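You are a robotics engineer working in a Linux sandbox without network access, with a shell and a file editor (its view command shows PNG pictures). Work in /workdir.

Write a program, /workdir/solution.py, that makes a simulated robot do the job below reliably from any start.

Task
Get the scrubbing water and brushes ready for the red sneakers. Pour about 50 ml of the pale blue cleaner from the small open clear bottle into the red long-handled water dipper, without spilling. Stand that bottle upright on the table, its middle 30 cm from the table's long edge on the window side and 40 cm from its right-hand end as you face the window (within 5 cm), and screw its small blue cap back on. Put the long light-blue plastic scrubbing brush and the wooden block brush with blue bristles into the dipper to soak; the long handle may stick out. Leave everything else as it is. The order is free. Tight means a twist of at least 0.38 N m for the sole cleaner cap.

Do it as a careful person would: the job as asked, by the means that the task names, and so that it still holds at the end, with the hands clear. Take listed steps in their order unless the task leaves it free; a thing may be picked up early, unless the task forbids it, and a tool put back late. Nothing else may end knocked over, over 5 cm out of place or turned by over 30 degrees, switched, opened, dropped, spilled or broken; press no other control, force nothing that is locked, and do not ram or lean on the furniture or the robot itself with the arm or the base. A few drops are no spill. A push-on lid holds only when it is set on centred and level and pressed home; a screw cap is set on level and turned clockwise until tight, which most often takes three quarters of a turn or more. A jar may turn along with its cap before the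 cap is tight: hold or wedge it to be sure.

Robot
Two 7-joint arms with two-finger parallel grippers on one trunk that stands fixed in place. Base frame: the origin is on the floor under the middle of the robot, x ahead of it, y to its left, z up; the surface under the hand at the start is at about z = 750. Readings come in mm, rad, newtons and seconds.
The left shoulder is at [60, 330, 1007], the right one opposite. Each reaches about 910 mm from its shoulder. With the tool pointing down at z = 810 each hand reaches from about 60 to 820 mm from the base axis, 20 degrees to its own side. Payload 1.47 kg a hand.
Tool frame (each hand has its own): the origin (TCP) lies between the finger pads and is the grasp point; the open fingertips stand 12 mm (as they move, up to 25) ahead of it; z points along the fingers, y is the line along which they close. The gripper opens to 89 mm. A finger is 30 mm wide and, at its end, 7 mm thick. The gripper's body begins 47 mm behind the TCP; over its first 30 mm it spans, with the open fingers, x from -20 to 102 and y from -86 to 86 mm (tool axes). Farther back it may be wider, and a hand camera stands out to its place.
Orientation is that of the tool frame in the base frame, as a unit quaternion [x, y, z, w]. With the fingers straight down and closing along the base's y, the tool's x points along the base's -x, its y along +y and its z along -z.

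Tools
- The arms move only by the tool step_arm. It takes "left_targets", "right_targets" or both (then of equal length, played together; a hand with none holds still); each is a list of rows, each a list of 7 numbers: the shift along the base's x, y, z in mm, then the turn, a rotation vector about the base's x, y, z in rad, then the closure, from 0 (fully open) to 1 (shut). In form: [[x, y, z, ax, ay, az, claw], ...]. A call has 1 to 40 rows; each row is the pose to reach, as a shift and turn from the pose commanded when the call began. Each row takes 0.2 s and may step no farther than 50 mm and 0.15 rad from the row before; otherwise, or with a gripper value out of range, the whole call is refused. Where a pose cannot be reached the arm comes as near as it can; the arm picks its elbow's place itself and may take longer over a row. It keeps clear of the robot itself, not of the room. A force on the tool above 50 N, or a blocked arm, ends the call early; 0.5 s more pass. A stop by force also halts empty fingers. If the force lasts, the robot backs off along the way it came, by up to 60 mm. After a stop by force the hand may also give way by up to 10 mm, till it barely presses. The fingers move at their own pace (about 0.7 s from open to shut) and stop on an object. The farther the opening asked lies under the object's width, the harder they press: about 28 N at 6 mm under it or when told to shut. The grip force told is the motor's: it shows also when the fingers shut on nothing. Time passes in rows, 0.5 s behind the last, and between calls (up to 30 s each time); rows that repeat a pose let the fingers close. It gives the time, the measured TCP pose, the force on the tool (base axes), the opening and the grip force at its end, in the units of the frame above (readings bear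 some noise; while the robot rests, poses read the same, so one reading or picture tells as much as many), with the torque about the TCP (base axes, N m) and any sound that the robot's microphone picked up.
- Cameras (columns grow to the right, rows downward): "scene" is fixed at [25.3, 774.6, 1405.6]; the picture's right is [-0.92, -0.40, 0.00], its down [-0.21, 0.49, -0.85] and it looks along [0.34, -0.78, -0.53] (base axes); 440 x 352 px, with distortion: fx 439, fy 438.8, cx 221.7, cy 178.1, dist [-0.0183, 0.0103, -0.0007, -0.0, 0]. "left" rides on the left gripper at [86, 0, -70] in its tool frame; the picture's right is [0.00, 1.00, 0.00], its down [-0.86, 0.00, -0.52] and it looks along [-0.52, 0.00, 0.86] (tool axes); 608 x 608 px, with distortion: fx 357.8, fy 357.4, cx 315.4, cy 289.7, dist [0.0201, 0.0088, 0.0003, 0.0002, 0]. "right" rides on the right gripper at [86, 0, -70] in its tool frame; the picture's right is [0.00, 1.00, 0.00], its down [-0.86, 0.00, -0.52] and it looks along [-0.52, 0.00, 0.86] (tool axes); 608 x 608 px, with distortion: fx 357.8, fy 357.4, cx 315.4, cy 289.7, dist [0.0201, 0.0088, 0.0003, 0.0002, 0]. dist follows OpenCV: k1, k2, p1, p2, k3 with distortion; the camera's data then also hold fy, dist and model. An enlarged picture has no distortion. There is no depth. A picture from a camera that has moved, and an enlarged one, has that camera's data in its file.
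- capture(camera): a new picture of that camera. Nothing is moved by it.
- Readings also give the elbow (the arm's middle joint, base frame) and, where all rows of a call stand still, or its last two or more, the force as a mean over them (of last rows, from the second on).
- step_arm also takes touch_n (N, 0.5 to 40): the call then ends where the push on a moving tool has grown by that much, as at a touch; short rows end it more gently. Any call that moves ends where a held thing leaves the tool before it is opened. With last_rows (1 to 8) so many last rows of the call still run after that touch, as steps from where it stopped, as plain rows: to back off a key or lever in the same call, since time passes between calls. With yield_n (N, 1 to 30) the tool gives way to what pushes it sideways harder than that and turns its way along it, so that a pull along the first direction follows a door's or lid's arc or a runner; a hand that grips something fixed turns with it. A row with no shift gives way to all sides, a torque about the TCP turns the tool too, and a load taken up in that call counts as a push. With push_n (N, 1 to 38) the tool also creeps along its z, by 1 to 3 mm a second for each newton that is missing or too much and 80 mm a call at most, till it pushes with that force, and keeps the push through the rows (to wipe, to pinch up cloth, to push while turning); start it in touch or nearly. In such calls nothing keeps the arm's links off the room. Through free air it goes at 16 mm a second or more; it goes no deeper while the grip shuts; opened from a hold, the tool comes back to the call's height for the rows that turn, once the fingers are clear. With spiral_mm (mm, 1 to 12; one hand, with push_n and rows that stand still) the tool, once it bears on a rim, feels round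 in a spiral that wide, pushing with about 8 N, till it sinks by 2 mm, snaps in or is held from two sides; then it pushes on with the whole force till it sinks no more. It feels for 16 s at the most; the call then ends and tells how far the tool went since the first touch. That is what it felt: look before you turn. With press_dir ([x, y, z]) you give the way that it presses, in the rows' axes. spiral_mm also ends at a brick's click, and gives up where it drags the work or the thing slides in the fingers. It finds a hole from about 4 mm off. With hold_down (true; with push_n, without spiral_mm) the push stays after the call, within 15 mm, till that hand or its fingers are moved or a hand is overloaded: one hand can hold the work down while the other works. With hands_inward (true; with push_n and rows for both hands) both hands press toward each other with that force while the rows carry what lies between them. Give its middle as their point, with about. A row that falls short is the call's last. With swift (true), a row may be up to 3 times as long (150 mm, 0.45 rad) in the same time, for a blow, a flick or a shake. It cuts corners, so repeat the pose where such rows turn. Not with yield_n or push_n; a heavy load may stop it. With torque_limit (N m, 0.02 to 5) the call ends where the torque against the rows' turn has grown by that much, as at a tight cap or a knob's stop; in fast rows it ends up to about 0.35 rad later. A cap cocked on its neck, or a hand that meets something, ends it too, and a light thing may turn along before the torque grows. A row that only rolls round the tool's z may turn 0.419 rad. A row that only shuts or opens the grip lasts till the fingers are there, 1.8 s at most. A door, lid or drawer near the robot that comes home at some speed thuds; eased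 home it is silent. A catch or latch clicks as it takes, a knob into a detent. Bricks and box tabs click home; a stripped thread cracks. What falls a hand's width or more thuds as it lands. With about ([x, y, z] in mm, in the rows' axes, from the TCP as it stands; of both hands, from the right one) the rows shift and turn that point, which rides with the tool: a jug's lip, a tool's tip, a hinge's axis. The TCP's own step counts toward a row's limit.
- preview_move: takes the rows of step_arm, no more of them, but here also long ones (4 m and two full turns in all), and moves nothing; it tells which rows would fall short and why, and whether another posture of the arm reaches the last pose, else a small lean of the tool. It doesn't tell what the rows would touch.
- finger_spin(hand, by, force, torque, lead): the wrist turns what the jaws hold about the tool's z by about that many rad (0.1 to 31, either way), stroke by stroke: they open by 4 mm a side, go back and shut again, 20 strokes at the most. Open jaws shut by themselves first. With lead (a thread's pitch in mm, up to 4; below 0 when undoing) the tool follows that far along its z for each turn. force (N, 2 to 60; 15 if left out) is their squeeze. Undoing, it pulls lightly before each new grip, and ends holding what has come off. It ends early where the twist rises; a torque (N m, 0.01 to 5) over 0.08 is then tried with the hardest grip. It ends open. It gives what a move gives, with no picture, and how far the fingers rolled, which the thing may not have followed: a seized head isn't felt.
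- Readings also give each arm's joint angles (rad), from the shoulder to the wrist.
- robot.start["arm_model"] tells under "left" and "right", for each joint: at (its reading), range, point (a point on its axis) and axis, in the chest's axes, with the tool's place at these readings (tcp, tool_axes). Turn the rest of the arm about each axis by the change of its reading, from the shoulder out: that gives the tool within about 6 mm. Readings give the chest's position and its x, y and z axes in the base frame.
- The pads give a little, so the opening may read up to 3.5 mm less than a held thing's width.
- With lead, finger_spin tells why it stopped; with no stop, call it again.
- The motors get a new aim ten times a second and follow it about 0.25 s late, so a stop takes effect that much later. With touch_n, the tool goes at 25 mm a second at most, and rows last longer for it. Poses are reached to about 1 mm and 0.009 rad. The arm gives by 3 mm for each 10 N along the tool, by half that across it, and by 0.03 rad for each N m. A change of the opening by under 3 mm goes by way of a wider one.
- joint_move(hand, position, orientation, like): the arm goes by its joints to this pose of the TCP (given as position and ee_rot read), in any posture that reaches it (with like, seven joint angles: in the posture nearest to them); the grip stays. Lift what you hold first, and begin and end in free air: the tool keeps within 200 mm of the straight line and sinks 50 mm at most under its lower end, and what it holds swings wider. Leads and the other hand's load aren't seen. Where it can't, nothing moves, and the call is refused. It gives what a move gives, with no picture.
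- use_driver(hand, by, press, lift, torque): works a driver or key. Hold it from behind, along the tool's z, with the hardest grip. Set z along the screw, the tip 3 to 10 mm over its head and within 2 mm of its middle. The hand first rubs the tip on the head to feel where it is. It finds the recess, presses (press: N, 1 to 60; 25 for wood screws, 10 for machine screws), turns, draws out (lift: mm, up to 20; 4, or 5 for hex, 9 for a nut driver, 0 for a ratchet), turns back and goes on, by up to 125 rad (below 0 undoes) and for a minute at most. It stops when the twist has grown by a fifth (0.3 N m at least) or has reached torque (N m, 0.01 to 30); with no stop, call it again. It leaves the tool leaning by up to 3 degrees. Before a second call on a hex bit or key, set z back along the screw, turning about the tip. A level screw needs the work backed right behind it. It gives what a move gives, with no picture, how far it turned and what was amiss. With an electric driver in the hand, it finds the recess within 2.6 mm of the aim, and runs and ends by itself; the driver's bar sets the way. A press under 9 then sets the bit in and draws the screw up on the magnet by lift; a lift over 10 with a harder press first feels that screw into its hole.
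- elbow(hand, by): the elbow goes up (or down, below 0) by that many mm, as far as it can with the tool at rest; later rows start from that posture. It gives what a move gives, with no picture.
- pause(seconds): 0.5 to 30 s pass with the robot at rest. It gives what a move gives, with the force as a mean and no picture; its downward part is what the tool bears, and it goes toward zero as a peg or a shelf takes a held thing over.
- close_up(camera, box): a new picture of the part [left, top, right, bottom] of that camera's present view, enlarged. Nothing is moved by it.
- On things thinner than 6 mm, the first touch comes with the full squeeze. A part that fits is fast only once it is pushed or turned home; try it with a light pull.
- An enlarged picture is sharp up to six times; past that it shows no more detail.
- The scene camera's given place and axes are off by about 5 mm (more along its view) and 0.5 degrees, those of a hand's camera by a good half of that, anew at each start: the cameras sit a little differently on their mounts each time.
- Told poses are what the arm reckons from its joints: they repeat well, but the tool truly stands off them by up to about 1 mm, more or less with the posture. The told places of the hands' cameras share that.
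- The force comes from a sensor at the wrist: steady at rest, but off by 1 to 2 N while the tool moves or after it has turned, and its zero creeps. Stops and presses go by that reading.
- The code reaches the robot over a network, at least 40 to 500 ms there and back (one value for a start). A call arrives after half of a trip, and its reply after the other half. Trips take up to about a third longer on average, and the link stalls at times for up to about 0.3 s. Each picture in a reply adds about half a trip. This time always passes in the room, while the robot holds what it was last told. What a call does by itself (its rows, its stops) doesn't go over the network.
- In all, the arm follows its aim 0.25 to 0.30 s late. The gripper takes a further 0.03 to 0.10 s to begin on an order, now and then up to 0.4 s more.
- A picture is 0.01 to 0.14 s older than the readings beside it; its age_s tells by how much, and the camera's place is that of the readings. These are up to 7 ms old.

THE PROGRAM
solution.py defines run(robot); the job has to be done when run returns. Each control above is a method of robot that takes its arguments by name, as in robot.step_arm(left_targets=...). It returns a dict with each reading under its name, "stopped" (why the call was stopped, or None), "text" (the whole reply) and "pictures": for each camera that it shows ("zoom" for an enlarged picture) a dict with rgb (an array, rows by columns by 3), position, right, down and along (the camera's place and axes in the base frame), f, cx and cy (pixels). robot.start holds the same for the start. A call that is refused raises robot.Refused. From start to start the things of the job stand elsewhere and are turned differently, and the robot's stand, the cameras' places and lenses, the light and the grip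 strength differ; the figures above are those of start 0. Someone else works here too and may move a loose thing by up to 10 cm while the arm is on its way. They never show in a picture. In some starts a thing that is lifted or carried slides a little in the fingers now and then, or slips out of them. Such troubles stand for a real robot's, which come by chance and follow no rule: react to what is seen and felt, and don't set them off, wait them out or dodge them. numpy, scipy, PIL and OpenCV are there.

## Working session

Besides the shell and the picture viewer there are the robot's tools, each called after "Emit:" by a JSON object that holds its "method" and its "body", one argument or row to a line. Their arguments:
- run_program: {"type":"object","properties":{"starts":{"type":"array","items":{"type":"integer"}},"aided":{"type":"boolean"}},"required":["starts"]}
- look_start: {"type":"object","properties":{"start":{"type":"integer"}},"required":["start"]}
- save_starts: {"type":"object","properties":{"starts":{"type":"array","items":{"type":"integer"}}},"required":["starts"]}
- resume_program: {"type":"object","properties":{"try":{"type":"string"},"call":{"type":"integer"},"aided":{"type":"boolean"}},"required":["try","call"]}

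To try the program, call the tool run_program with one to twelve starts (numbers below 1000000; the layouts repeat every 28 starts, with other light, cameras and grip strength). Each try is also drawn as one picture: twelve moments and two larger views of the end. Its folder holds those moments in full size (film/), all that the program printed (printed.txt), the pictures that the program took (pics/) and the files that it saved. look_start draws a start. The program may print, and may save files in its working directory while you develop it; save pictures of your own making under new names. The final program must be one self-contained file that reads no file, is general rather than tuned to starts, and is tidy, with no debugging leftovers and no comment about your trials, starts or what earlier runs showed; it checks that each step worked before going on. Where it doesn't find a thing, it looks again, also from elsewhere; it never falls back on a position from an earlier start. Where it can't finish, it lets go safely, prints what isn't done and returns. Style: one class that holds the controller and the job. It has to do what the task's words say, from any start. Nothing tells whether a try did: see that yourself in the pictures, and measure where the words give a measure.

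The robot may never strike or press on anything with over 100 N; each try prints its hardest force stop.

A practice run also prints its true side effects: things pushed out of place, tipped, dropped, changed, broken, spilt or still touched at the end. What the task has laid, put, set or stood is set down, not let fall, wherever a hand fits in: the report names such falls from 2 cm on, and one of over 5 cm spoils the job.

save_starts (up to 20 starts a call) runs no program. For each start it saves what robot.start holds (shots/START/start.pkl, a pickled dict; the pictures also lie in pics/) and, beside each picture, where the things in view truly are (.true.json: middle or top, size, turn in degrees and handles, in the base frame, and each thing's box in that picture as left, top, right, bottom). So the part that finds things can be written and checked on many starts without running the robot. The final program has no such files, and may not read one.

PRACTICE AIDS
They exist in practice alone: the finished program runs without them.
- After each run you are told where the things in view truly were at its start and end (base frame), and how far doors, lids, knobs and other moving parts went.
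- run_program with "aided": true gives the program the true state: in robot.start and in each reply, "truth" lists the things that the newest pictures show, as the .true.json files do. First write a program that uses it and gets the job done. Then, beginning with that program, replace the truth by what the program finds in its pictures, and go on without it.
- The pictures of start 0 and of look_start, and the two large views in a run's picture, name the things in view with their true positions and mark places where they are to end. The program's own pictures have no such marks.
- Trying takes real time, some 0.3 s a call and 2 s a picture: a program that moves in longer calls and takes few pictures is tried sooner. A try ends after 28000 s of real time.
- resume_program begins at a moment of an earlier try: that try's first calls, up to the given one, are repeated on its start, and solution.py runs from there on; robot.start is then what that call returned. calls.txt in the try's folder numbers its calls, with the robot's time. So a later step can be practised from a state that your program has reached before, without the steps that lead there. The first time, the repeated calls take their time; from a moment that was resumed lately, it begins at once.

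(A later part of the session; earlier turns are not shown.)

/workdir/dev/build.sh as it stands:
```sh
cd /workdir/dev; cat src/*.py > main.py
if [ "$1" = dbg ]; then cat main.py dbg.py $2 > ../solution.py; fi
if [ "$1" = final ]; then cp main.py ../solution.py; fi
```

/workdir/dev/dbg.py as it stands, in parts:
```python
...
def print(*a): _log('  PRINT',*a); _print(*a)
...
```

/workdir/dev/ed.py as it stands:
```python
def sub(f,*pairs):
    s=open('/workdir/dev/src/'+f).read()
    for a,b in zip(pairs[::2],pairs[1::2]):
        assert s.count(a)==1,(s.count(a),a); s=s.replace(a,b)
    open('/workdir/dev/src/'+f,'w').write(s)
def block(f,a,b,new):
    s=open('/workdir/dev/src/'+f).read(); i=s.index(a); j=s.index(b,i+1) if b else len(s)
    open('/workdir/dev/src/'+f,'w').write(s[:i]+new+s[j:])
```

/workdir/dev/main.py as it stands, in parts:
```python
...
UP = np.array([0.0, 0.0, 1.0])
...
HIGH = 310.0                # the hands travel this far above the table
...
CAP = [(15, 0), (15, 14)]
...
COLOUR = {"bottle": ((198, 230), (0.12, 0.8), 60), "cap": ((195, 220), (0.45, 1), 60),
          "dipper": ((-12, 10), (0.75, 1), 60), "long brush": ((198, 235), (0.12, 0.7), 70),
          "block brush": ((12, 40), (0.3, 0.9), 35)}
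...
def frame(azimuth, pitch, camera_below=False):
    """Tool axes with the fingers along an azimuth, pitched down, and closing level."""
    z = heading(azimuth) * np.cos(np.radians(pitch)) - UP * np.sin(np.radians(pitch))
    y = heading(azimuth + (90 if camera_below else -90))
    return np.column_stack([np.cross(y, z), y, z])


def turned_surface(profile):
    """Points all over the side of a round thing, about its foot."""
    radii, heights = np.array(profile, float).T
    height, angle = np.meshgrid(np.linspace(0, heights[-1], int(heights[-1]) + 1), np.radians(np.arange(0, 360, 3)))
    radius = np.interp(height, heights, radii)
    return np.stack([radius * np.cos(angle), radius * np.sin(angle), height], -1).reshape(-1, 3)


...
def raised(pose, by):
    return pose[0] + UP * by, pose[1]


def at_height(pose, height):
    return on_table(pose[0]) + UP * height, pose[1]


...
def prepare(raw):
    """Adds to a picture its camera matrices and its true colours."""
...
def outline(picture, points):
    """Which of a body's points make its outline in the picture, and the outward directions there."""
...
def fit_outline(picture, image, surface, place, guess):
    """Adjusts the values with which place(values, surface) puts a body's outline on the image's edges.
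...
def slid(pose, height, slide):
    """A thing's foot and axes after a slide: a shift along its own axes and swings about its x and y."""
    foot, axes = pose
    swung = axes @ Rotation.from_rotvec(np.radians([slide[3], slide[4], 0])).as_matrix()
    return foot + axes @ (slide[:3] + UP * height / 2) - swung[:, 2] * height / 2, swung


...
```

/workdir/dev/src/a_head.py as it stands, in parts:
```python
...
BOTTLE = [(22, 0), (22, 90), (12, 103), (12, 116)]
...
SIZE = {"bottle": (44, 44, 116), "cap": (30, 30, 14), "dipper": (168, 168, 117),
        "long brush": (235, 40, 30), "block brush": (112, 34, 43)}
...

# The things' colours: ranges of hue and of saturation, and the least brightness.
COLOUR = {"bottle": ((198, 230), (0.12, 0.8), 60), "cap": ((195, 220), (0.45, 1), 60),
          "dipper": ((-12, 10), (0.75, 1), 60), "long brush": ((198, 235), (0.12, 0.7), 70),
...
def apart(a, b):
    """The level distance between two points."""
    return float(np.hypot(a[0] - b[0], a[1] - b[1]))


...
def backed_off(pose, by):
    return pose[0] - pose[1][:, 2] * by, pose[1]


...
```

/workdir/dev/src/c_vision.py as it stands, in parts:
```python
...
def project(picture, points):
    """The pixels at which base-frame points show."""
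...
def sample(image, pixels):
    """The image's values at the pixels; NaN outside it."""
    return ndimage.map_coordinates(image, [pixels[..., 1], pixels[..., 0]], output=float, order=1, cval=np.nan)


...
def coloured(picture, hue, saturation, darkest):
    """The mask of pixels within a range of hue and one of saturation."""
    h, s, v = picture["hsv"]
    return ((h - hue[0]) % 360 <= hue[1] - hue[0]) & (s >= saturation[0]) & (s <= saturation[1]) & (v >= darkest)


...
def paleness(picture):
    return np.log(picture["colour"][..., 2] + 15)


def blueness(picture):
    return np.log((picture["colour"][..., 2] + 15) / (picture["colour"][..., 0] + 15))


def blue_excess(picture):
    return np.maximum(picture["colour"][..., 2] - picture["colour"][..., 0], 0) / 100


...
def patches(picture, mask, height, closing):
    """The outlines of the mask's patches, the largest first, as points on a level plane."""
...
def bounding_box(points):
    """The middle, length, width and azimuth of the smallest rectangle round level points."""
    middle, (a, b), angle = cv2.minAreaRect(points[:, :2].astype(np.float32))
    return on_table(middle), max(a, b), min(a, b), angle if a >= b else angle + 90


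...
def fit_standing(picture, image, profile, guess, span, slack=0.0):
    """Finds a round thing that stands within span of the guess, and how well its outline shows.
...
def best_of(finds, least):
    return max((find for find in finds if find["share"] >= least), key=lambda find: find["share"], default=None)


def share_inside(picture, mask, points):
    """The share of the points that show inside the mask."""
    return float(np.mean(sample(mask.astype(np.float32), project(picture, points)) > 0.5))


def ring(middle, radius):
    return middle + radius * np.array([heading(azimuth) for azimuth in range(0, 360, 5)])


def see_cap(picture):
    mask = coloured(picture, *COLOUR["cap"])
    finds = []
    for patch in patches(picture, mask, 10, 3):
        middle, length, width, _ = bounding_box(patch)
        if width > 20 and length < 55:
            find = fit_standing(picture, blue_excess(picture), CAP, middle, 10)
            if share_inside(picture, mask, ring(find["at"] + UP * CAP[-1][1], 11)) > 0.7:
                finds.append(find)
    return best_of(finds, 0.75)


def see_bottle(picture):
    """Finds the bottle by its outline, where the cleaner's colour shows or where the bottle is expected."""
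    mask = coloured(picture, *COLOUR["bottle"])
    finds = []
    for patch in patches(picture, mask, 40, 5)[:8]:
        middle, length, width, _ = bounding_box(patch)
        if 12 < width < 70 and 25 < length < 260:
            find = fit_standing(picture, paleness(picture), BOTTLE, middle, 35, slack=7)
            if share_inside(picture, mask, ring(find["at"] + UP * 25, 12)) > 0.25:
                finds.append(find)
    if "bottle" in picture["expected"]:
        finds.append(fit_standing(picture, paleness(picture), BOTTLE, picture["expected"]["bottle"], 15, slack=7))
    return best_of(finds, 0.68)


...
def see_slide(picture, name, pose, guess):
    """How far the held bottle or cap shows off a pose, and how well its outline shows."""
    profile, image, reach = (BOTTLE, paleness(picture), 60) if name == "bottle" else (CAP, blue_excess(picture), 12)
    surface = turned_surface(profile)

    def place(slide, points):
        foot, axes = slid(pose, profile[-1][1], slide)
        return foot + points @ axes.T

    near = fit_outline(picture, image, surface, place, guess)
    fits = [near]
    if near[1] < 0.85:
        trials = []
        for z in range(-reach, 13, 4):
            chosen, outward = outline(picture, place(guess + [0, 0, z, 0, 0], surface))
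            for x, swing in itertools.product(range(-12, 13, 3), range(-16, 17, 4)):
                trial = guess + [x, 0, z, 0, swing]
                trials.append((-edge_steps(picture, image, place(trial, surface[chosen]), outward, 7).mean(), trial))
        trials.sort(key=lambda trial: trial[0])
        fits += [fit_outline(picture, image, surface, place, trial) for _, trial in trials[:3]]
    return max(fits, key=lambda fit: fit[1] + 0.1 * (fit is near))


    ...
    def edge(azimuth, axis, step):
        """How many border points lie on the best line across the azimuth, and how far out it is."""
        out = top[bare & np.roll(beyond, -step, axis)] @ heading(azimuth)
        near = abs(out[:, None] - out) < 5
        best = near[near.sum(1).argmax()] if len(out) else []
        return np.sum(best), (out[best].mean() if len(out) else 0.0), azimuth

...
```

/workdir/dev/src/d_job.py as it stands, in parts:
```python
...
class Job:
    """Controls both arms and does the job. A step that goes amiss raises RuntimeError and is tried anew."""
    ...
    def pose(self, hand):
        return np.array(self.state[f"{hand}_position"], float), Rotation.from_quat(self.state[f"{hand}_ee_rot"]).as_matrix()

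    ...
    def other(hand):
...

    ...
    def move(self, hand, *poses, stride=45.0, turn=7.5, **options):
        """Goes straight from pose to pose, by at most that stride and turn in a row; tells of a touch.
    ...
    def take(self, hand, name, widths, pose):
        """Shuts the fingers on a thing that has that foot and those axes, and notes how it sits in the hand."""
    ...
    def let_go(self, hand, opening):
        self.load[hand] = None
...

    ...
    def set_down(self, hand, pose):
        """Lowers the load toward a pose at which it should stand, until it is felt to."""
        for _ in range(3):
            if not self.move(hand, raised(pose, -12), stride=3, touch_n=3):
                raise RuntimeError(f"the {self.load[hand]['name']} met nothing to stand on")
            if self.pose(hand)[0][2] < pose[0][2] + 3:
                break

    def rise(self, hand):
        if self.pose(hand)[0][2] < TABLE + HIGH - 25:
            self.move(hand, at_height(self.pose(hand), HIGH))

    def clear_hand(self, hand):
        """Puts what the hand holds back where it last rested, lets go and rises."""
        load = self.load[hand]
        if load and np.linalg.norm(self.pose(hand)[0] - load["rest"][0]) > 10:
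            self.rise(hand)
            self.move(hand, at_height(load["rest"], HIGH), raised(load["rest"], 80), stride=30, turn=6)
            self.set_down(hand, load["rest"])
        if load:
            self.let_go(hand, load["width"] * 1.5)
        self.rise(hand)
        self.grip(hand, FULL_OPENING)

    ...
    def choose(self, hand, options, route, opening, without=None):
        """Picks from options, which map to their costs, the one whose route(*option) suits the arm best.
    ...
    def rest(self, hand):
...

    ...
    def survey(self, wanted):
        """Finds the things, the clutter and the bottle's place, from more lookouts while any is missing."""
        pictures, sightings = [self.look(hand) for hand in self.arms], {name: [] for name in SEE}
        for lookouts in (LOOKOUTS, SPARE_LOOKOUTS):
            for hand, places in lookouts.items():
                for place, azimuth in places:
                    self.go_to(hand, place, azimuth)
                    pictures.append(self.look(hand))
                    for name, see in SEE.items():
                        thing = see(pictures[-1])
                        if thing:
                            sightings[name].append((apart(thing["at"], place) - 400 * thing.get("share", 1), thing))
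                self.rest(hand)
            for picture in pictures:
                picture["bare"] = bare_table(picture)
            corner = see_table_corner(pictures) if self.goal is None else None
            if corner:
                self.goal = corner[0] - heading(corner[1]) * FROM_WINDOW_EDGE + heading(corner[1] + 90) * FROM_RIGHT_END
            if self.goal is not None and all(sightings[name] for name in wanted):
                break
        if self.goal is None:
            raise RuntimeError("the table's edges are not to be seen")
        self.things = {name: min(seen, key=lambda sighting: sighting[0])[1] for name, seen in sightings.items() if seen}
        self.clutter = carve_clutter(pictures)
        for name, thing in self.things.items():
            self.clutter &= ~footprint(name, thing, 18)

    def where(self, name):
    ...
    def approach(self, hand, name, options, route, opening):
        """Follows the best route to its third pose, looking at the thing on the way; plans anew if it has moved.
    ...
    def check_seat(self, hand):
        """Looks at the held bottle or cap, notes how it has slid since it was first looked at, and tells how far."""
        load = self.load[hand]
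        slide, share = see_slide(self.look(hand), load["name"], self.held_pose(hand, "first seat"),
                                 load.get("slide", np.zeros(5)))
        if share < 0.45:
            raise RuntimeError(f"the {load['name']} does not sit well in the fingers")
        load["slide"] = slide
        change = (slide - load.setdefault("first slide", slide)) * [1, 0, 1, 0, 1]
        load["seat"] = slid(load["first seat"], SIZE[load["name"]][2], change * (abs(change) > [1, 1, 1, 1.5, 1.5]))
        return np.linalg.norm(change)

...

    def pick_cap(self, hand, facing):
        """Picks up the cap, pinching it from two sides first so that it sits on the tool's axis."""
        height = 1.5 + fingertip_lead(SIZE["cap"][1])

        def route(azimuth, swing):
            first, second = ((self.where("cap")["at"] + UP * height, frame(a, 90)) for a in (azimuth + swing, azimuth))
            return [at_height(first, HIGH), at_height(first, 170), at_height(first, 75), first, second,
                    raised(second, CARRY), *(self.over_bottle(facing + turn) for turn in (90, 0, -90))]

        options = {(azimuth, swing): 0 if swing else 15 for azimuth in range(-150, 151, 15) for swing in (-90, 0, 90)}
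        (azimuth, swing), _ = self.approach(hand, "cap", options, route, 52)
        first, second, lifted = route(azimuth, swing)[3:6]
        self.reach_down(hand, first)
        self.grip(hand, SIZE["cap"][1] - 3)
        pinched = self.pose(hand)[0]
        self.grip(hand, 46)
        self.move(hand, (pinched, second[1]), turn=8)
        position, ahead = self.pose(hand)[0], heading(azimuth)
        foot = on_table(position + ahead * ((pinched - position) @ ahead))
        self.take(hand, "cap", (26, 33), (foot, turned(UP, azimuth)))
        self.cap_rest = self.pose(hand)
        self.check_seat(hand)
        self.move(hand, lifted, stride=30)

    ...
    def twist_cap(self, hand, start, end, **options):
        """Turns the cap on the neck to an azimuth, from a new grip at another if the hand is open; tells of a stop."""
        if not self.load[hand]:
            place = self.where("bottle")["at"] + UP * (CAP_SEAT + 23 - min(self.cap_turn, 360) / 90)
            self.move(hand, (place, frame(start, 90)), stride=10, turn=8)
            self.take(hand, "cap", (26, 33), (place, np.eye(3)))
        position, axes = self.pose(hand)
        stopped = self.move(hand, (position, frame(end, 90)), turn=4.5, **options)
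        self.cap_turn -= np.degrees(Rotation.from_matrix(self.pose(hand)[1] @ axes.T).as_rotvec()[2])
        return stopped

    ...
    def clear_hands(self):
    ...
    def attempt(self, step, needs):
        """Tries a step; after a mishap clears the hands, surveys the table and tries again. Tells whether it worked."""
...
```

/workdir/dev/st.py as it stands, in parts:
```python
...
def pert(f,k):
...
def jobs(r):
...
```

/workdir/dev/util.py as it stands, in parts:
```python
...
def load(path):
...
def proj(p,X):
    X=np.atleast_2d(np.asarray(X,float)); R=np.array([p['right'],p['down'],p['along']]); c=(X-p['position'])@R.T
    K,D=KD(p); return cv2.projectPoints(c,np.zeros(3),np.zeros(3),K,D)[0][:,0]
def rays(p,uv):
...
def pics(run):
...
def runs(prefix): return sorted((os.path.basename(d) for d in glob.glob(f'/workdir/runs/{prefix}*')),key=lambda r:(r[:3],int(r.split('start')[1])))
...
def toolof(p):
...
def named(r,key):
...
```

View /workdir/dev/v.png

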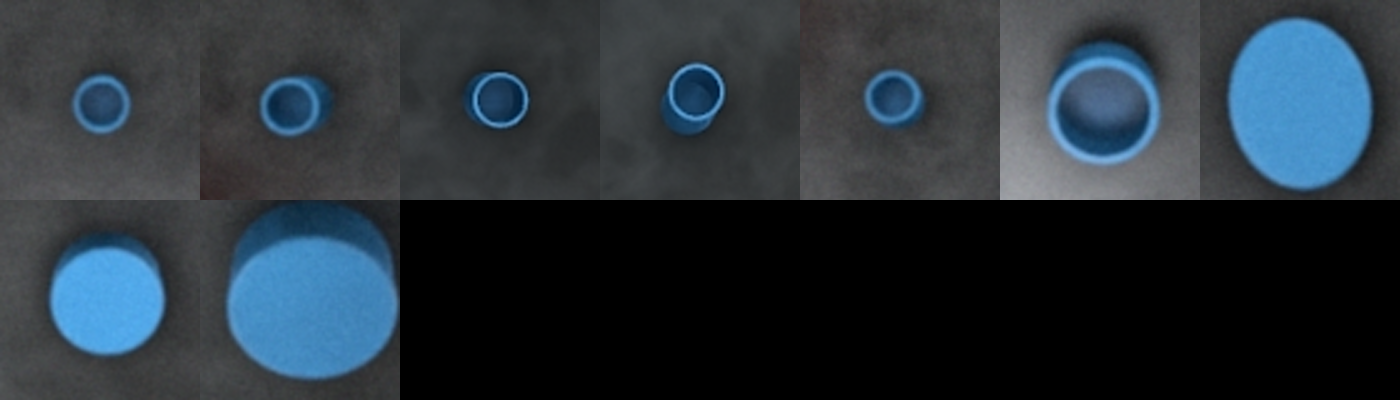

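```bash
cd /workdir/dev; cat > e.py <<'E'
from ed import *
block('c_vision.py','def see_cap','def see_bottle','''def see_cap(picture):
    """Finds the cap, and tells whether its dark hollow is up."""
    mask = coloured(picture, *COLOUR["cap"])
    finds = []
    for patch in patches(picture, mask, 10, 3):
        middle, length, width, _ = bounding_box(patch)
        if width > 20 and length < 55:
            find = fit_standing(picture, blue_excess(picture), CAP, middle, 10)
            inner, rim = (ring(find["at"] + UP * CAP[-1][1], radius) for radius in (10, 13.5))
            if share_inside(picture, blueness(picture) > 0.25, inner) > 0.7:
                shade = sample(paleness(picture), project(picture, rim)) - sample(paleness(picture), project(picture, inner))
                finds.append({**find, "hollow": np.nanmedian(shade) > 0.15,"sh":np.nanmedian(shade)})
    return best_of(finds, 0.75)


''')
sub('d_job.py','''    def pick_cap(self, hand, facing):''','''    def turn_cap_over(self, hand):
        """Rights a cap that lies hollow side up, by two quarter turns between which it stands on its edge."""
        def holding(azimuth, pitch, height, middle):
            axes = frame(azimuth, pitch)
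            return self.where("cap")["at"] + UP * height - axes @ middle, axes

        def quarters(azimuth):
            return [(holding(azimuth, 30, before, middle), holding(azimuth, 120, after, middle))
                    for before, after, middle in ((7, 15, (-9, 0, 22)), (15, 7, (1.5, 0, 24)))]

        def route(azimuth):
            start, end = quarters(azimuth)[0]
            return [at_height(start, HIGH), start, end, at_height(end, HIGH)]

        azimuth, = self.choose(hand, {(azimuth,): 0 for azimuth in range(0, 360, 15)}, route, 52, without="cap")
        for start, end in quarters(azimuth):
            self.move(hand, raised(start, 8), stride=25)
            self.move(hand, start, stride=2, touch_n=5)
            self.take(hand, "cap", (26, 33), start)
            self.move(hand, raised(start, 15), raised(end, 15))
            self.set_down(hand, end)
            self.let_go(hand, 35)
        self.rise(hand)

    def pick_cap(self, hand, facing):''',
'''        (azimuth, swing), _ = self.approach(hand, "cap", options, route, 52)
''','''        for _ in range(3):
            (azimuth, swing), _ = self.approach(hand, "cap", options, route, 52)
            if not self.where("cap")["hollow"]:
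                break
            self.turn_cap_over(hand)
        else:
            raise RuntimeError("the cap stays hollow side up")
''')
E
python3 e.py; cat > x3.py <<'E'
def _run(robot):
    J=Job(robot); J.clear_hands(); J.attempt(J.close_bottle,['bottle','cap'])
E
sh build.sh dbg x3.py; grep -B3 -m1 "Mishap: the cap slipped" ../runs/020_start30/trace.txt | cut -c1-80; export OMP_NUM_THREADS=1; python3 - <<'E'
from st import *
v=[]
for r in runs('019'):
    for n,f,t in jobs(r):
        if n=='cap':
            o=M.see_cap(pert(f,'base')); v.append(o and round(float(o['sh']),2))
print(v); P=pics('020_start30'); print([(lambda o:o and round(float(o['sh']),2))(M.see_cap(pert(P[i],'base'))) for i in range(36,42)])
E
```

```text
91 121.0 pick_cap/_take2/move r [517.2, -182.5, 815.6] F [-0.7, -0.2, 0.1] T [0.
92 122.0 pick_cap/_take2/grip r [517.6, -182.2, 815.8] F [-0.6, -0.4, 0.0] T [0.
93 123.2 pick_cap/_take2/grip r [517.6, -182.2, 815.8] F [-0.6, -0.3, 0.2] T [0.
  PRINT Mishap: the cap slipped out of the right hand.
[-0.03, -0.01, -0.01, 0.0, -0.05, -0.06, -0.03, -0.02, -0.02, -0.01, -0.03, -0.01, -0.05, -0.03, -0.04, -0.02, -0.04, -0.03, -0.1, -0.13, -0.04, -0.02, -0.03, -0.01]
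[0.3, 0.29, 0.38, 0.41, 0.22, 0.59]
```

Emit:
{"method": "resume_program", "body": {
  "try": "020_start30",
  "call": 93,
  "aided": true
}}

```text
start 30: the program ran to its end; ended at 295 s after 132 calls; force stops 0; side effects: none; picture: runs/021_start30/film.png
truly, at the start (base frame, mm): sole cleaner bottle middle [640.0, -82.0, 808.0], turned 104.0 degrees; red water dipper middle [368.0, 9.0, 812.0], turned -125.0 degrees; right table top top [606.0, -330.0, 750.0], turned -90.0 degrees; blue scrubbing brush middle [389.0, 247.0, 765.0], turned -111.0 degrees; blue-bristled block brush middle [295.0, 170.0, 771.0], turned -90.0 degrees; soap pump middle [499.0, 152.0, 912.0], slid to -0.0 (shut 0.0, open 10.0); pump top middle [498.0, 156.0, 823.0], turned -90.0 degrees; white spray cap middle [589.0, 118.0, 867.0], turned -102.0 degrees; soap pump bottle middle [498.0, 156.0, 813.0], turned -90.0 degrees; white cleaner spray button middle [592.0, 161.0, 856.0], slid to -0.0 (shut 0.0, open 4.0); clear spray cap middle [592.0, 161.0, 848.0], turned -90.0 degrees; phone middle [396.0, -302.0, 755.0], turned -95.0 degrees; waterproofing spray can middle [589.0, 118.0, 805.0], turned -102.0 degrees; sole cleaner cap middle [520.0, -180.0, 757.0], turned -90.0 degrees; white cleaner spray middle [592.0, 161.0, 798.0], turned -90.0 degrees
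truly, at the end (base frame, mm): sole cleaner bottle middle [659.0, -153.0, 808.0], turned 96.0 degrees; red water dipper middle [368.0, 9.0, 812.0], turned -125.0 degrees; right table top top [606.0, -330.0, 750.0], turned -90.0 degrees; blue scrubbing brush middle [389.0, 247.0, 765.0], turned -111.0 degrees; blue-bristled block brush middle [295.0, 170.0, 771.0], turned -90.0 degrees; sole cleaner cap middle [659.0, -153.0, 863.0], turned -49.0 degrees; glass jar middle [665.0, -365.0, 836.0], turned -90.0 degrees; white spray cap middle [589.0, 118.0, 867.0], turned -102.0 degrees; left red sneaker middle [754.0, 56.0, 834.0], turned 5.0 degrees; soap pump middle [499.0, 152.0, 912.0], slid to -0.0 (shut 0.0, open 10.0); waterproofing spray can middle [589.0, 118.0, 805.0], turned -102.0 degrees; white cleaner spray button middle [592.0, 161.0, 856.0], slid to -0.0 (shut 0.0, open 4.0); clear spray cap middle [592.0, 161.0, 848.0], turned -90.0 degrees; small spray bottle trigger middle [839.0, -471.0, 930.0], turned to -0.0 degrees (shut 0.0, open 20.0); pump top middle [498.0, 156.0, 823.0], turned -90.0 degrees; white cleaner spray middle [592.0, 161.0, 798.0], turned -90.0 degrees
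truly, parts that move: soap pump slides from 0 (shut) to 10 (open) mm: -0 at the start, -0 to -0 on the way, -0 at the end; white cleaner spray button slides from 0 (shut) to 4 (open) mm: -0 at the start, -0 to -0 on the way, -0 at the end; small spray bottle trigger turns from 0 (shut) to 20 (open) degrees: -0 at the start, -0 to -0 on the way, -0 at the end
Mishap: the right hand fell short of its aim.
Mishap: the right arm finds no way to its work.
Mishap: the right arm finds no way to its work.
Mishap: the right arm finds no way to its work.
Mishap: the right arm finds no way to its work.
```

```bash
cd /workdir/dev; r=$(ls -t ../runs | head -1); echo $r; grep "turn_cap\|TRUE cap\|PRINT" ../runs/$r/trace.txt | sed 's/, /,/g; s/\.0\b//g; s/ T \[[^]]*\]//; s/q \[[^]]*\]//' | cut -c1-110 | head -40
```

```text
021_start30
      TRUE cap [533,-125,757] yaw 64 tilt 180 [750,764]
27 156.7 pick_cap/turn_cap_over/choose r [533.6,-141.1,1060.3] F [-0.5,0,0.2] w 52.1 0.1   
29 159.8 pick_cap/turn_cap_over/move r [533.7,-140.1,783.6] F [-0.4,-0.6,-0.4] w 52.1 0   
30 161.2 pick_cap/turn_cap_over/move r [533,-141.2,775.5] F [0,0.7,0.1] w 52.1 0.1   
31 162.4 turn_cap_over/take/grip r [533,-141.5,775.6] F [-0.4,0.5,0.5] w 29.7 28.1   
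32 165.8 pick_cap/turn_cap_over/move r [533.2,-107.5,795.4] F [-0.2,0.9,0.5] w 29.7 28.4   
33 167.7 turn_cap_over/set_down/move r [533.9,-108,781.5] F [0.1,-0.4,0.2] w 29.7 28.2  STOP stopped in row 7 
34 168.7 turn_cap_over/let_go/grip r [533.8,-108.1,781.5] F [0.1,-0.4,-0.1] w 34.6 0.1   
35 172.1 pick_cap/turn_cap_over/move r [533.2,-147.9,783.9] F [0,-0.8,-0.4] w 34.6 0.1   
36 173.7 pick_cap/turn_cap_over/move r [533.1,-147.9,775.5] F [0.4,0.1,0.4] w 34.6 0   
37 174.8 turn_cap_over/take/grip r [533.1,-147.9,775.6] F [0.3,0.1,0.4] w 29.7 27.5   
38 178.1 pick_cap/turn_cap_over/move r [533.9,-114.8,793.2] F [0,0.3,-0.3] w 29.7 28   
39 180 turn_cap_over/set_down/move r [533.5,-115.4,779.2] F [0.1,0.6,0.7] w 29.7 28  STOP stopped in row 7 (ri
40 181.1 turn_cap_over/let_go/grip r [533.4,-115.8,779.2] F [0.4,0.1,-0.1] w 34.6 0   
41 183.2 turn_cap_over/rise/move r [533.1,-115.6,1060.7] F [0.2,0.2,0.3] w 34.6 0   
      TRUE cap [534,-124,757] yaw -39 tilt 0 [750,764]
      TRUE cap [535,-125,757] yaw -39 tilt 0 [750,764]
      TRUE cap [664,-146,915] yaw -86 tilt 0 [908,922]
      TRUE cap [666,-152,915] yaw -176 tilt 1 [908,922]
      TRUE cap [665,-152,874] yaw -176 tilt 4 [865,882]
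      TRUE cap [666,-152,867] yaw -176 tilt 4 [859,875]
  PRINT Mishap: the right hand fell short of its aim.
      TRUE cap [659,-153,863] yaw -49 tilt 0 [856,870]
  PRINT Mishap: the right arm finds no way to its work.
  PRINT Mishap: the right arm finds no way to its work.
  PRINT Mishap: the right arm finds no way to its work.
  PRINT Mishap: the right arm finds no way to its work.
```

```bash
cd /workdir/dev; f=../runs/021_start30/trace.txt; grep "see_slide\|TRUE cap" $f | cut -c1-80| sed 's/, /,/g; s/\.0\b//g' | tail -9; n=$(grep -n "fell short" $f | head -1 | cut -d: -f1); m=$(grep -n "hold_bottle" $f | head -1 | cut -d: -f1); sed -n "$((m-1)),$((n+4))p" $f | grep -v "let_go\|preview" | sed 's/, /,/g; s/\.0\b//g; s/close_bottle.//; s/screw_cap.//' | cut -c1-150; n=$(grep -n "no way" $f | head -1 | cut -d: -f1); grep -n "rate_routes" $f | tail -1;  sed -n "$((n-2)),$((n))p" $f | cut -c1-260
```

```text
     see_slide ('cap',[-2.9,-0.9,-6.4,-2.1,7],0.74) (0.3s)
      TRUE cap [664,-146,915] yaw -86 tilt 0 [908,922]
      TRUE cap [666,-152,915] yaw -176 tilt 1 [908,922]
     see_slide ('cap',[-2.7,-1.2,-5,1,3],0.99) (0.1s)
      TRUE cap [665,-152,874] yaw -176 tilt 4 [865,882]
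     see_slide ('cap',[-2.9,-0.9,-5.1,0.6,2],0.96) (0.1s)
      TRUE cap [666,-152,867] yaw -176 tilt 4 [859,875]
     see_slide ('cap',[-3.1,-0.6,-5.6,0.5,1.6],0.97) (0.0s)
      TRUE cap [659,-153,863] yaw -49 tilt 0 [856,870]
     rate_routes ([0.5,1.1,1.8,2.4],[0.7,0.5,0.4,1.5,-1.4,1.2,-1.3]) (0.1s)
78 229.5 hold_bottle/choose l [553.8,-121.2,1059.5] F [-0.2,-0.1,0.1] T [0.02,-0.02,0.04] w 88.8 0.1 q [0.2,0.2,0.7,1.9,-1.6,0.6,-1.4]  
     choose [-16.7] (0.2s)
80 230.6 hold_bottle/grip l [553.8,-121.1,1059.9] F [0.3,0.2,0.1] T [0.01,0.02,-0.01] w 71.9 0.1 q [0.2,0.2,0.7,1.9,-1.6,0.6,-1.4]  
81 232.2 hold_bottle/move l [553.2,-120.6,879.1] F [0.2,-0.2,0] T [0.01,0,0.02] w 71.9 0.1 q [0.3,0.6,0.6,1.9,-2.2,0.8,-0.9]  
82 234.4 hold_bottle/move l [647.3,-148.7,827.9] F [0,-0.5,-0.3] T [0.03,-0.05,0.08] w 71.9 0 q [0.3,0.9,0.6,1.5,-2.3,0.7,-1]  
83 235.7 hold_bottle/move l [656.9,-151.3,824.2] F [-0.1,-0.1,0.1] T [0.01,0,0.03] w 71.9 0.1 q [0.3,1,0.6,1.5,-2.2,0.7,-1]  
84 237.4 hold_bottle/take/grip l [657.4,-150.5,823.9] F [0.3,2.4,0] T [-0.03,-0.05,0.05] w 43.6 27.5 q [0.3,1,0.6,1.5,-2.2,0.7,-1]  
85 240.2 twist_cap/move r [664.4,-153.7,884.9] F [-2,-2.5,3.5] T [-0.16,0.51,0.05] w 29.7 27.8 q [0.4,0.6,-0.2,1.4,0.1,1.1,1.3]  
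87 245.2 twist_cap/move r [666.2,-152.3,879.5] F [-0.3,0.2,0.1] T [-0.02,-0.03,0] w 41.9 0.1 q [0.2,0.6,0.1,1.4,-0,1.1,-0.2]  
88 246.2 twist_cap/take/grip r [666.6,-153.4,879.7] F [0.9,-1.9,0.4] T [0,-0.03,0.01] w 30 28.1 q [0.2,0.6,0.1,1.4,-0,1.1,-0.2]  
89 251 twist_cap/move r [666.1,-155.9,878.4] F [-0.2,-4.6,4.1] T [-0.43,0.48,0.07] w 29.7 27.8 q [0.4,0.6,-0.2,1.4,0.1,1.1,1.3]  
91 256 twist_cap/move r [664.2,-149.7,878] F [0.1,0,-0.2] T [0.01,0,0] w 41.6 0.1 q [0.2,0.6,0.1,1.4,-0,1.1,-0.2]  
92 257.2 twist_cap/take/grip r [665.8,-152.9,878.9] F [2.3,-3.2,0.1] T [-0.04,-0.13,0.02] w 29.7 27.6 q [0.2,0.6,0.1,1.4,-0,1.1,-0.2]  
93 261.8 twist_cap/move r [664.4,-154.6,877.5] F [0.7,-4.9,4.3] T [-0.45,0.41,0.05] w 29.7 28.2 q [0.4,0.6,-0.2,1.4,0.1,1.1,1.3]  
95 266.7 twist_cap/move r [663.6,-146.8,876.8] F [-0.5,-1.6,0] T [0.02,-0.05,-0.03] w 42.9 1.1 q [0.2,0.6,0.1,1.4,-0,1.1,-0.2]  
96 268.2 twist_cap/take/grip r [665.1,-151.6,877.9] F [3.6,-4.9,-0.3] T [-0.08,-0.05,0.02] w 29.7 28.1 q [0.2,0.6,0.1,1.4,-0.1,1.1,-0.2]  
97 272.8 twist_cap/move r [664.3,-153.7,876.5] F [0.6,-7.9,4.1] T [-0.4,0.44,0.05] w 29.7 28.3 q [0.4,0.6,-0.2,1.4,0.1,1.1,1.3]  
99 278.2 twist_cap/move r [663.7,-145.1,875.6] F [0.1,-2.9,-0.2] T [0.02,0.05,-0.02] w 43.2 0.7 q [0.2,0.7,0.1,1.4,-0,1.1,-0.2]  
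  PRINT Mishap: the right hand fell short of its aim.
100 279.9 clear_hand/rise/move r [663.8,-143.5,1060.3] F [-0.2,-0.4,0.3] T [0.05,-0.02,-0.01] w 42.9 0 q [0.2,0.7,0.1,0.8,-0,1.7,-0.2]  
101 281.1 clear_hands/clear_hand/grip r [663.7,-144.1,1060] F [-0.5,-0.2,-0.3] T [0.04,-0.07,0] w 88.8 0 q [0.2,0.7,0.1,0.8,-0,1.7,-0.2]  
103 284 clear_hand/rise/move l [652.7,-154.9,1037] F [-1.7,-4.9,-27.6] T [-1.2,-0.74,-0.08] w 65.7 0 q [0.2,0.6,0.7,1.5,-1.7,0.6,-1.5]  
181:     rate_routes ([0.0, 0.0, 0.0], [0.4, -0.2, 0.0, 1.9, -0.0, 0.9, 0.0]) (0.0s)
106 pic 18 left attempt/survey/look
     rate_routes ([0.0, 0.0, 0.0], [0.4, -0.2, 0.0, 1.9, -0.0, 0.9, 0.0]) (0.0s)
REFUSED joint_move ['survey', 'go_to', 'choose'] it found no way there; nothing moved
```

```bash
cd /workdir/dev; f=../runs/021_start30/trace.txt; grep "screw_cap/let_go" $f | sed 's/, /,/g; s/\.0\b//g; s/q \[.*//' | cut -c1-120; cat > tw.py <<'E'
import re,sys; from util import *
for r in [x for a in sys.argv[1:] for x in runs(a)]:
    T=open(f'/workdir/runs/{r}/trace.txt').read()
    sw=[(float(m[0].split(',')[4]),m[1]) for m in re.findall(r"see_slide \('cap', \[(.*?)\], ([\d.]+)",T)]
    c=np.array(eval(re.findall(r"centre_on_bottle \{'at': (\[.*?\])",T)[-1]))
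    g=lambda pat:[np.array(eval(x)) for x in re.findall(pat,T)]
    op=g(r"twist_cap/move \w (\[.*?\]).* w 4"); tq=g(r"twist_cap/move \w .* T (\[.*?\]) w [23]")
    tr=g(r"TRUE cap (\[.*?\])"); tilt=re.findall(r"TRUE cap .*tilt (\d+)",T)
    print(r[4:],'sw',*['%.1f'%s for s,_ in sw[:3]],'tilt',tilt[-2],'| open err',*['%.0f'%np.hypot(*(p-c)[:2]) for p in op],'| T',*['%.1f'%np.hypot(*t[:2]) for t in tq],'| Tz',*['%.2f'%t[2] for t in tq[-2:]],'| moved',(tr[-1]-tr[-2])[:2])
E
python3 tw.py 019 021
```

```text
86 242.1 screw_cap/let_go/grip r [663.6,-154.4,884.9] F [0.3,-0.1,-0.1] T [0,0.04,0] w 41.9 0.1 
90 253 screw_cap/let_go/grip r [666,-156.8,878.4] F [0.1,0,-0.6] T [-0.01,0.01,0] w 41.6 0 
94 263.7 screw_cap/let_go/grip r [664.1,-156.5,877.7] F [0.2,-0.3,0] T [0.04,0.02,-0.01] w 42.2 0 
98 275.2 screw_cap/let_go/grip r [663.5,-156.7,876.7] F [0,-0.1,0.1] T [0.01,0.01,-0.01] w 42.9 0 
start10 sw 3.8 2.4 2.2 tilt 1 | open err 1 4 5 7 1 | T 0.0 0.1 0.1 0.1 0.0 0.1 | Tz 0.01 -0.37 | moved [ 0. -1.]
start16 sw 4.5 2.7 2.4 tilt 2 | open err 1 1 1 0 1 | T 0.3 0.4 0.4 0.3 0.1 0.0 | Tz -0.05 -0.42 | moved [-1.  2.]
start26 sw 2.3 2.8 2.4 tilt 0 | open err 1 2 2 1 | T 0.0 0.1 0.0 0.1 0.1 | Tz 0.03 -0.35 | moved [0. 1.]
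start27 sw 3.1 1.9 3.1 tilt 0 | open err 0 1 0 0 0 | T 0.1 0.1 0.1 0.1 0.0 0.0 | Tz 0.01 -0.44 | moved [0. 1.]
start28 sw 4.2 3.1 3.7 tilt 0 | open err 0 0 0 1 0 | T 0.1 0.1 0.2 0.2 0.0 0.1 | Tz 0.03 -0.39 | moved [0. 0.]
start29 sw 5.3 3.8 3.0 tilt 2 | open err 1 1 0 0 0 | T 0.2 0.5 0.2 0.3 0.1 0.0 | Tz -0.06 -0.36 | moved [-2.  1.]
start30 sw 4.1 3.7 3.4 tilt 0 | open err 1 2 2 2 0 | T 0.2 0.1 0.1 0.1 0.1 0.1 | Tz 0.05 -0.30 | moved [ 0. -1.]
start31 sw 3.2 2.1 3.1 tilt 0 | open err 1 1 0 0 1 | T 0.1 0.2 0.2 0.0 0.1 0.1 | Tz -0.04 -0.33 | moved [0. 0.]
start32 sw 3.8 4.1 3.9 tilt 0 | open err 0 1 0 1 1 | T 0.2 0.4 0.2 0.1 0.1 0.1 | Tz -0.06 -0.43 | moved [-2.  1.]
start527 sw 3.2 1.7 1.1 tilt 0 | open err 1 0 0 2 0 | T 0.1 0.2 0.1 0.1 0.1 0.1 | Tz -0.01 -0.31 | moved [ 3. -4.]
start553 sw 5.4 4.3 3.7 tilt 1 | open err 1 0 1 1 1 | T 0.0 0.1 0.1 0.3 0.1 0.0 | Tz -0.01 -0.38 | moved [1. 0.]
start559 sw 1.6 2.5 3.8 tilt 0 | open err 1 1 1 1 0 | T 0.0 0.1 0.1 0.2 0.1 0.0 | Tz -0.05 -0.35 | moved [1. 1.]
start30 sw 7.0 3.0 2.0 tilt 4 | open err 3 4 7 9 | T 0.5 0.6 0.6 0.6 | Tz 0.05 0.05 | moved [-7. -1.]
```

```bash
cd /workdir/dev; export OMP_NUM_THREADS=1; cat > t9.py <<'E'
from util import *; import main as M
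RS=[r for r in runs('019')+runs('013')+runs('021')+runs('020_start26') if r not in('019_start28','019_start10')]
D=[]
for r in RS:
    a=named(r,'pick_cap/check_seat')[-1]; b=[x for x in named(r,'seat_cap/check_seat') if x>a][:2]
    D.append([M.prepare(load(f)) for f in [a]+b])
be=M.blue_excess
def norm(p):
    e=be(p); return e/np.percentile(e[330:430,260:370],70)
V={'excess':be,'norm':norm,'norm.5':lambda p:norm(p)*.5,'norm.25':lambda p:norm(p)*.3,'blueness':lambda p:M.blueness(p)*.6,'B-.8R':lambda p:(lambda e:.5*e/np.percentile(e[330:430,260:370],70))(np.maximum(p['colour'][...,2]-1.3*p['colour'][...,0],0))}
for k,fn in V.items():
    M.blue_excess=fn; E=[];S=[]
    for ps in D:
        o=[]
        for p in ps:
            t,R=toolof(p); pose=(t+R[:,2]*25.5,R@np.diag([1,-1,-1.]))
            def place(s,pts):
                f,a=M.slid(pose,14,s); return f+pts@a.T
            v,sh=M.fit_outline(p,fn(p),M.turned_surface(M.CAP),place,o[0] if o else np.zeros(5))
            v,sh=M.fit_outline(p,fn(p),M.turned_surface(M.CAP),place,v); o.append(v); S.append(sh)
        E+=[x-o[0] for x in o[1:]]
    E=np.array(E)[:,[0,2,4]]; print(k,'mean',E.mean(0).round(2),'sd',E.std(0).round(2),'max',abs(E).max(0).round(1),'share',np.percentile(S,[0,10,50]).round(2))
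E
python3 t9.py
```

```text
excess mean [-0.73 -0.64 -0.62] sd [2.16 3.27 3.7 ] max [13.1 17.8 22.8] share [0.5  0.74 0.96]
norm mean [-0.38  0.02 -0.97] sd [1.05 1.25 2.4 ] max [ 6.8  7.2 12.5] share [0.76 0.89 1.  ]
norm.5 mean [-0.77 -0.71 -1.17] sd [2.65 3.87 3.65] max [13.7 19.3 17.9] share [0.53 0.69 0.83]
norm.25 mean [-0.21  0.06 -0.14] sd [0.38 0.66 1.04] max [1.1 2.  3. ] share [0.5  0.54 0.62]
blueness mean [-1.31 -0.51  3.07] sd [ 1.92  1.88 14.89] max [ 7.8  7.1 68.7] share [0.74 0.81 0.86]
B-.8R mean [-0.53 -0.04 -1.54] sd [0.53 0.74 1.43] max [1.9 2.3 4.9] share [0.75 0.81 0.97]
```

```bash
cd /workdir/dev; export OMP_NUM_THREADS=1; python3 - <<'E'
s=open('t9.py').read()
s=s.replace("f,a=M.slid(pose,14,s)","f,a=M.slid(pose,14,np.r_[s,0,0])").replace("np.zeros(5)","np.zeros(3)").replace("[:,[0,2,4]]","[:,[0,1,2]]")
s=s.replace("        E+=","        if k=='B-.8R' and len(IM)<12 and (len(IM)<6 or abs(o[1]-o[0]).max()>1):\n            for p,v in zip(ps[:2],o):\n                t,R=toolof(p); pose=(t+R[:,2]*25.5,R@np.diag([1,-1,-1.])); P=place(v,M.turned_surface(M.CAP)); c,_=M.outline(p,P); im=cv2.resize(p['rgb'][300:450,235:385],None,fx=3,fy=3)\n                for u in (M.project(p,P[c])-[235,300]+.5)*3: cv2.circle(im,u.astype(int),1,(255,255,0),-1)\n                IM.append(im)\n        E+=")
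s='IM=[]\n'+s+'\nmont(IM,6,240)'
open('t10.py','w').write(s)
E
python3 t10.py
```

```text
excess mean [-1.16  0.15 -0.77] sd [2.68 0.08 2.46] max [14.2  0.3 12.5] share [0.57 0.68 0.93]
norm mean [-0.67  0.13 -0.25] sd [0.56 0.37 0.83] max [3.  1.6 2.7] share [0.81 0.83 1.  ]
norm.5 mean [-0.92  0.13 -0.58] sd [2.7  0.07 2.47] max [14.1  0.2 12.3] share [0.57 0.65 0.81]
norm.25 mean [-0.85  0.12 -0.54] sd [2.67 0.06 2.45] max [13.8  0.2 12.1] share [0.42 0.51 0.6 ]
blueness mean [-1.99 -0.05 -1.19] sd [1.52 0.31 1.46] max [7.3 1.1 5.8] share [0.6  0.79 0.89]
B-.8R mean [-0.8   0.03 -0.41] sd [0.38 0.06 0.64] max [1.7 0.1 1.8] share [0.74 0.79 0.97]
```

View /workdir/dev/v.png

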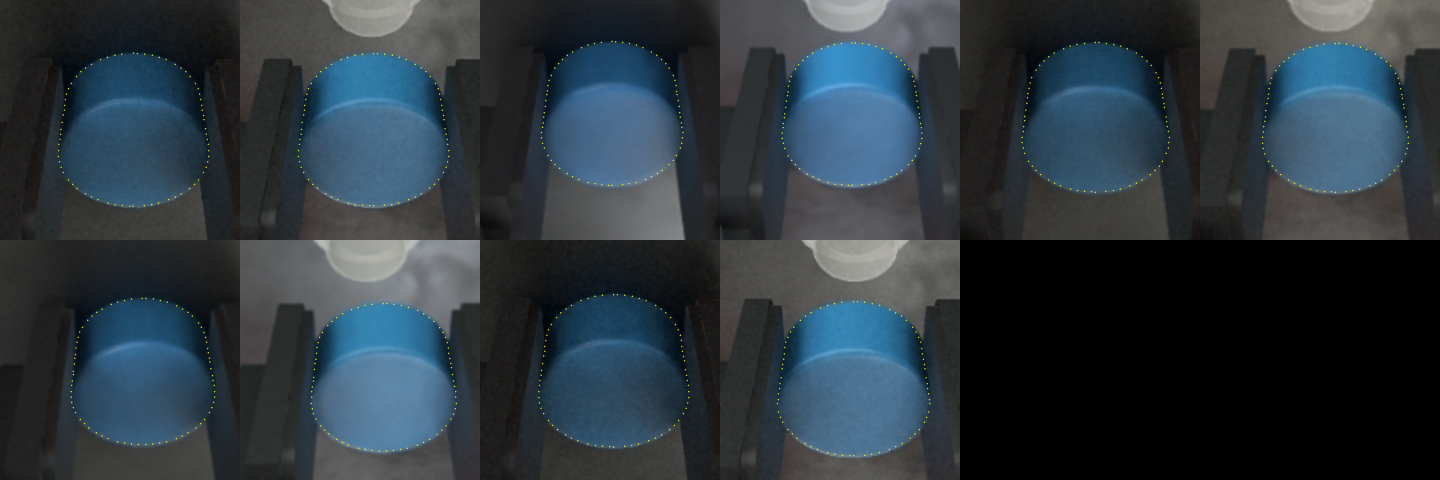

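```bash
cd /workdir/dev; cat > e.py <<'E'
from ed import *
sub('c_vision.py',',"sh":np.nanmedian(shade)','',
'''    profile, image, reach = (BOTTLE, paleness(picture), 60) if name == "bottle" else (CAP, blue_excess(picture), 12)
    surface = turned_surface(profile)

    def place(slide, points):
        foot, axes = slid(pose, profile[-1][1], slide)
        return foot + points @ axes.T

''','''    def place(slide, points):
        foot, axes = slid(pose, SIZE[name][2], slide)
        return foot + points @ axes.T

    if name == "bottle":
        surface, reach, image = turned_surface(BOTTLE), 60, paleness(picture)
    else:
        surface, reach, image = turned_surface(CAP), 12, np.maximum(picture["colour"] @ [-1.3, 0, 1], 0)
        image /= 2 * np.percentile(sample(image, project(picture, place(guess, surface))), 70) + 10
''')
sub('d_job.py','''        load["seat"] = slid(load["first seat"], SIZE[load["name"]][2], change * (abs(change) > [1, 1, 1, 1.5, 1.5]))
''','''        change[abs(change) < np.repeat(LEAST_SLIDE[load["name"]], (3, 2))] = 0
        load["seat"] = slid(load["first seat"], SIZE[load["name"]][2], change)
''',
'''            self.let_go(hand, load["width"] * 1.5)
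''','''            self.let_go(hand, load["width"] * 1.6)
        position, axes = self.pose(hand)
        if axes[2, 2] > -0.6 and "bottle" in self.things and apart(position, self.things["bottle"]["at"]) < 50:
            self.move(hand, backed_off((position, axes), 110), stride=20)
''',
'''            for hand, places in lookouts.items():
''','''            for hand, places in lookouts.items():
                self.rest(self.other(hand))
''',
'''            self.move(hand, (place, frame(start, 90)), stride=10, turn=8)
''','''            for azimuth in (np.interp(0.2, [0, 1], [end, start]), start):
                self.move(hand, (place, frame(azimuth, 90)), stride=10, turn=8)
''')
sub('a_head.py','''
# The things' colours''','''LEAST_SLIDE = {"bottle": (1.0, 1.5), "cap": (2.2, 6.0)}     # the least shift and swing in the fingers that show

# The things' colours''')
E
python3 e.py; sh build.sh dbg x3.py; grep -n "def twist_cap" -A14 src/d_job.py
```

```text
528:    def twist_cap(self, hand, start, end, **options):
529-        """Turns the cap on the neck to an azimuth, from a new grip at another if the hand is open; tells of a stop."""
530-        if not self.load[hand]:
531-            place = self.where("bottle")["at"] + UP * (CAP_SEAT + 23 - min(self.cap_turn, 360) / 90)
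532-            for azimuth in (np.interp(0.2, [0, 1], [end, start]), start):
533-                self.move(hand, (place, frame(azimuth, 90)), stride=10, turn=8)
534-            self.take(hand, "cap", (26, 33), (place, np.eye(3)))
535-        position, axes = self.pose(hand)
536-        stopped = self.move(hand, (position, frame(end, 90)), turn=4.5, **options)
537-        self.cap_turn -= np.degrees(Rotation.from_matrix(self.pose(hand)[1] @ axes.T).as_rotvec()[2])
538-        return stopped
539-
540-    def screw_cap(self, hand, azimuth):
541-        """Turns the cap clockwise until it resists twice running; tells whether that was far enough to be home."""
542-        stops = 0
```

```bash
cd /workdir/dev; cat > e.py <<'E'
from ed import *
sub('d_job.py','''            for azimuth in (np.interp(0.2, [0, 1], [end, start]), start):
                self.move(hand, (place, frame(azimuth, 90)), stride=10, turn=8)
''','''            self.move(hand, (place, self.pose(hand)[1]), stride=10)
            self.move(hand, (place, frame(start, 90)), turn=8)
''')
E
python3 e.py; sh build.sh dbg x3.py
```

```text
(no output)
```

Emit:
{"method": "resume_program", "body": {
  "try": "020_start30",
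  "call": 93,
  "aided": true
}}

```text
start 30: the program ran to its end; ended at 298 s after 111 calls; force stops 0; side effects: none; picture: runs/022_start30/film.png
truly, at the start (base frame, mm): sole cleaner bottle middle [640.0, -82.0, 808.0], turned 104.0 degrees; red water dipper middle [368.0, 9.0, 812.0], turned -125.0 degrees; right table top top [606.0, -330.0, 750.0], turned -90.0 degrees; blue scrubbing brush middle [389.0, 247.0, 765.0], turned -111.0 degrees; blue-bristled block brush middle [295.0, 170.0, 771.0], turned -90.0 degrees; soap pump middle [499.0, 152.0, 912.0], slid to -0.0 (shut 0.0, open 10.0); pump top middle [498.0, 156.0, 823.0], turned -90.0 degrees; white spray cap middle [589.0, 118.0, 867.0], turned -102.0 degrees; soap pump bottle middle [498.0, 156.0, 813.0], turned -90.0 degrees; white cleaner spray button middle [592.0, 161.0, 856.0], slid to -0.0 (shut 0.0, open 4.0); clear spray cap middle [592.0, 161.0, 848.0], turned -90.0 degrees; phone middle [396.0, -302.0, 755.0], turned -95.0 degrees; waterproofing spray can middle [589.0, 118.0, 805.0], turned -102.0 degrees; sole cleaner cap middle [520.0, -180.0, 757.0], turned -90.0 degrees; white cleaner spray middle [592.0, 161.0, 798.0], turned -90.0 degrees
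truly, at the end (base frame, mm): sole cleaner bottle middle [664.0, -153.0, 808.0], turned 94.0 degrees; red water dipper middle [368.0, 9.0, 812.0], turned -125.0 degrees; right table top top [606.0, -330.0, 750.0], turned -90.0 degrees; blue scrubbing brush middle [389.0, 247.0, 765.0], turned -111.0 degrees; blue-bristled block brush middle [295.0, 170.0, 771.0], turned -90.0 degrees; soap pump middle [499.0, 152.0, 912.0], slid to -0.0 (shut 0.0, open 10.0); pump top middle [498.0, 156.0, 823.0], turned -90.0 degrees; glass jar middle [665.0, -365.0, 836.0], turned -90.0 degrees; small spray bottle trigger middle [839.0, -471.0, 930.0], turned to -0.0 degrees (shut 0.0, open 20.0); sole cleaner cap middle [664.0, -153.0, 862.0], turned 139.0 degrees; soap pump bottle middle [498.0, 156.0, 813.0], turned -90.0 degrees; white spray cap middle [589.0, 118.0, 867.0], turned -102.0 degrees; white cleaner spray button middle [592.0, 161.0, 856.0], slid to -0.0 (shut 0.0, open 4.0); clear spray cap middle [592.0, 161.0, 848.0], turned -90.0 degrees; right red sneaker middle [535.0, 403.0, 801.0], turned -41.0 degrees; waterproofing spray can middle [589.0, 118.0, 805.0], turned -102.0 degrees
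truly, parts that move: soap pump slides from 0 (shut) to 10 (open) mm: -0 at the start, -0 to -0 on the way, -0 at the end; white cleaner spray button slides from 0 (shut) to 4 (open) mm: -0 at the start, -0 to -0 on the way, -0 at the end; small spray bottle trigger turns from 0 (shut) to 20 (open) degrees: -0 at the start, -0 to -0 on the way, -0 at the end
The cap is tight after 354 degrees.
```

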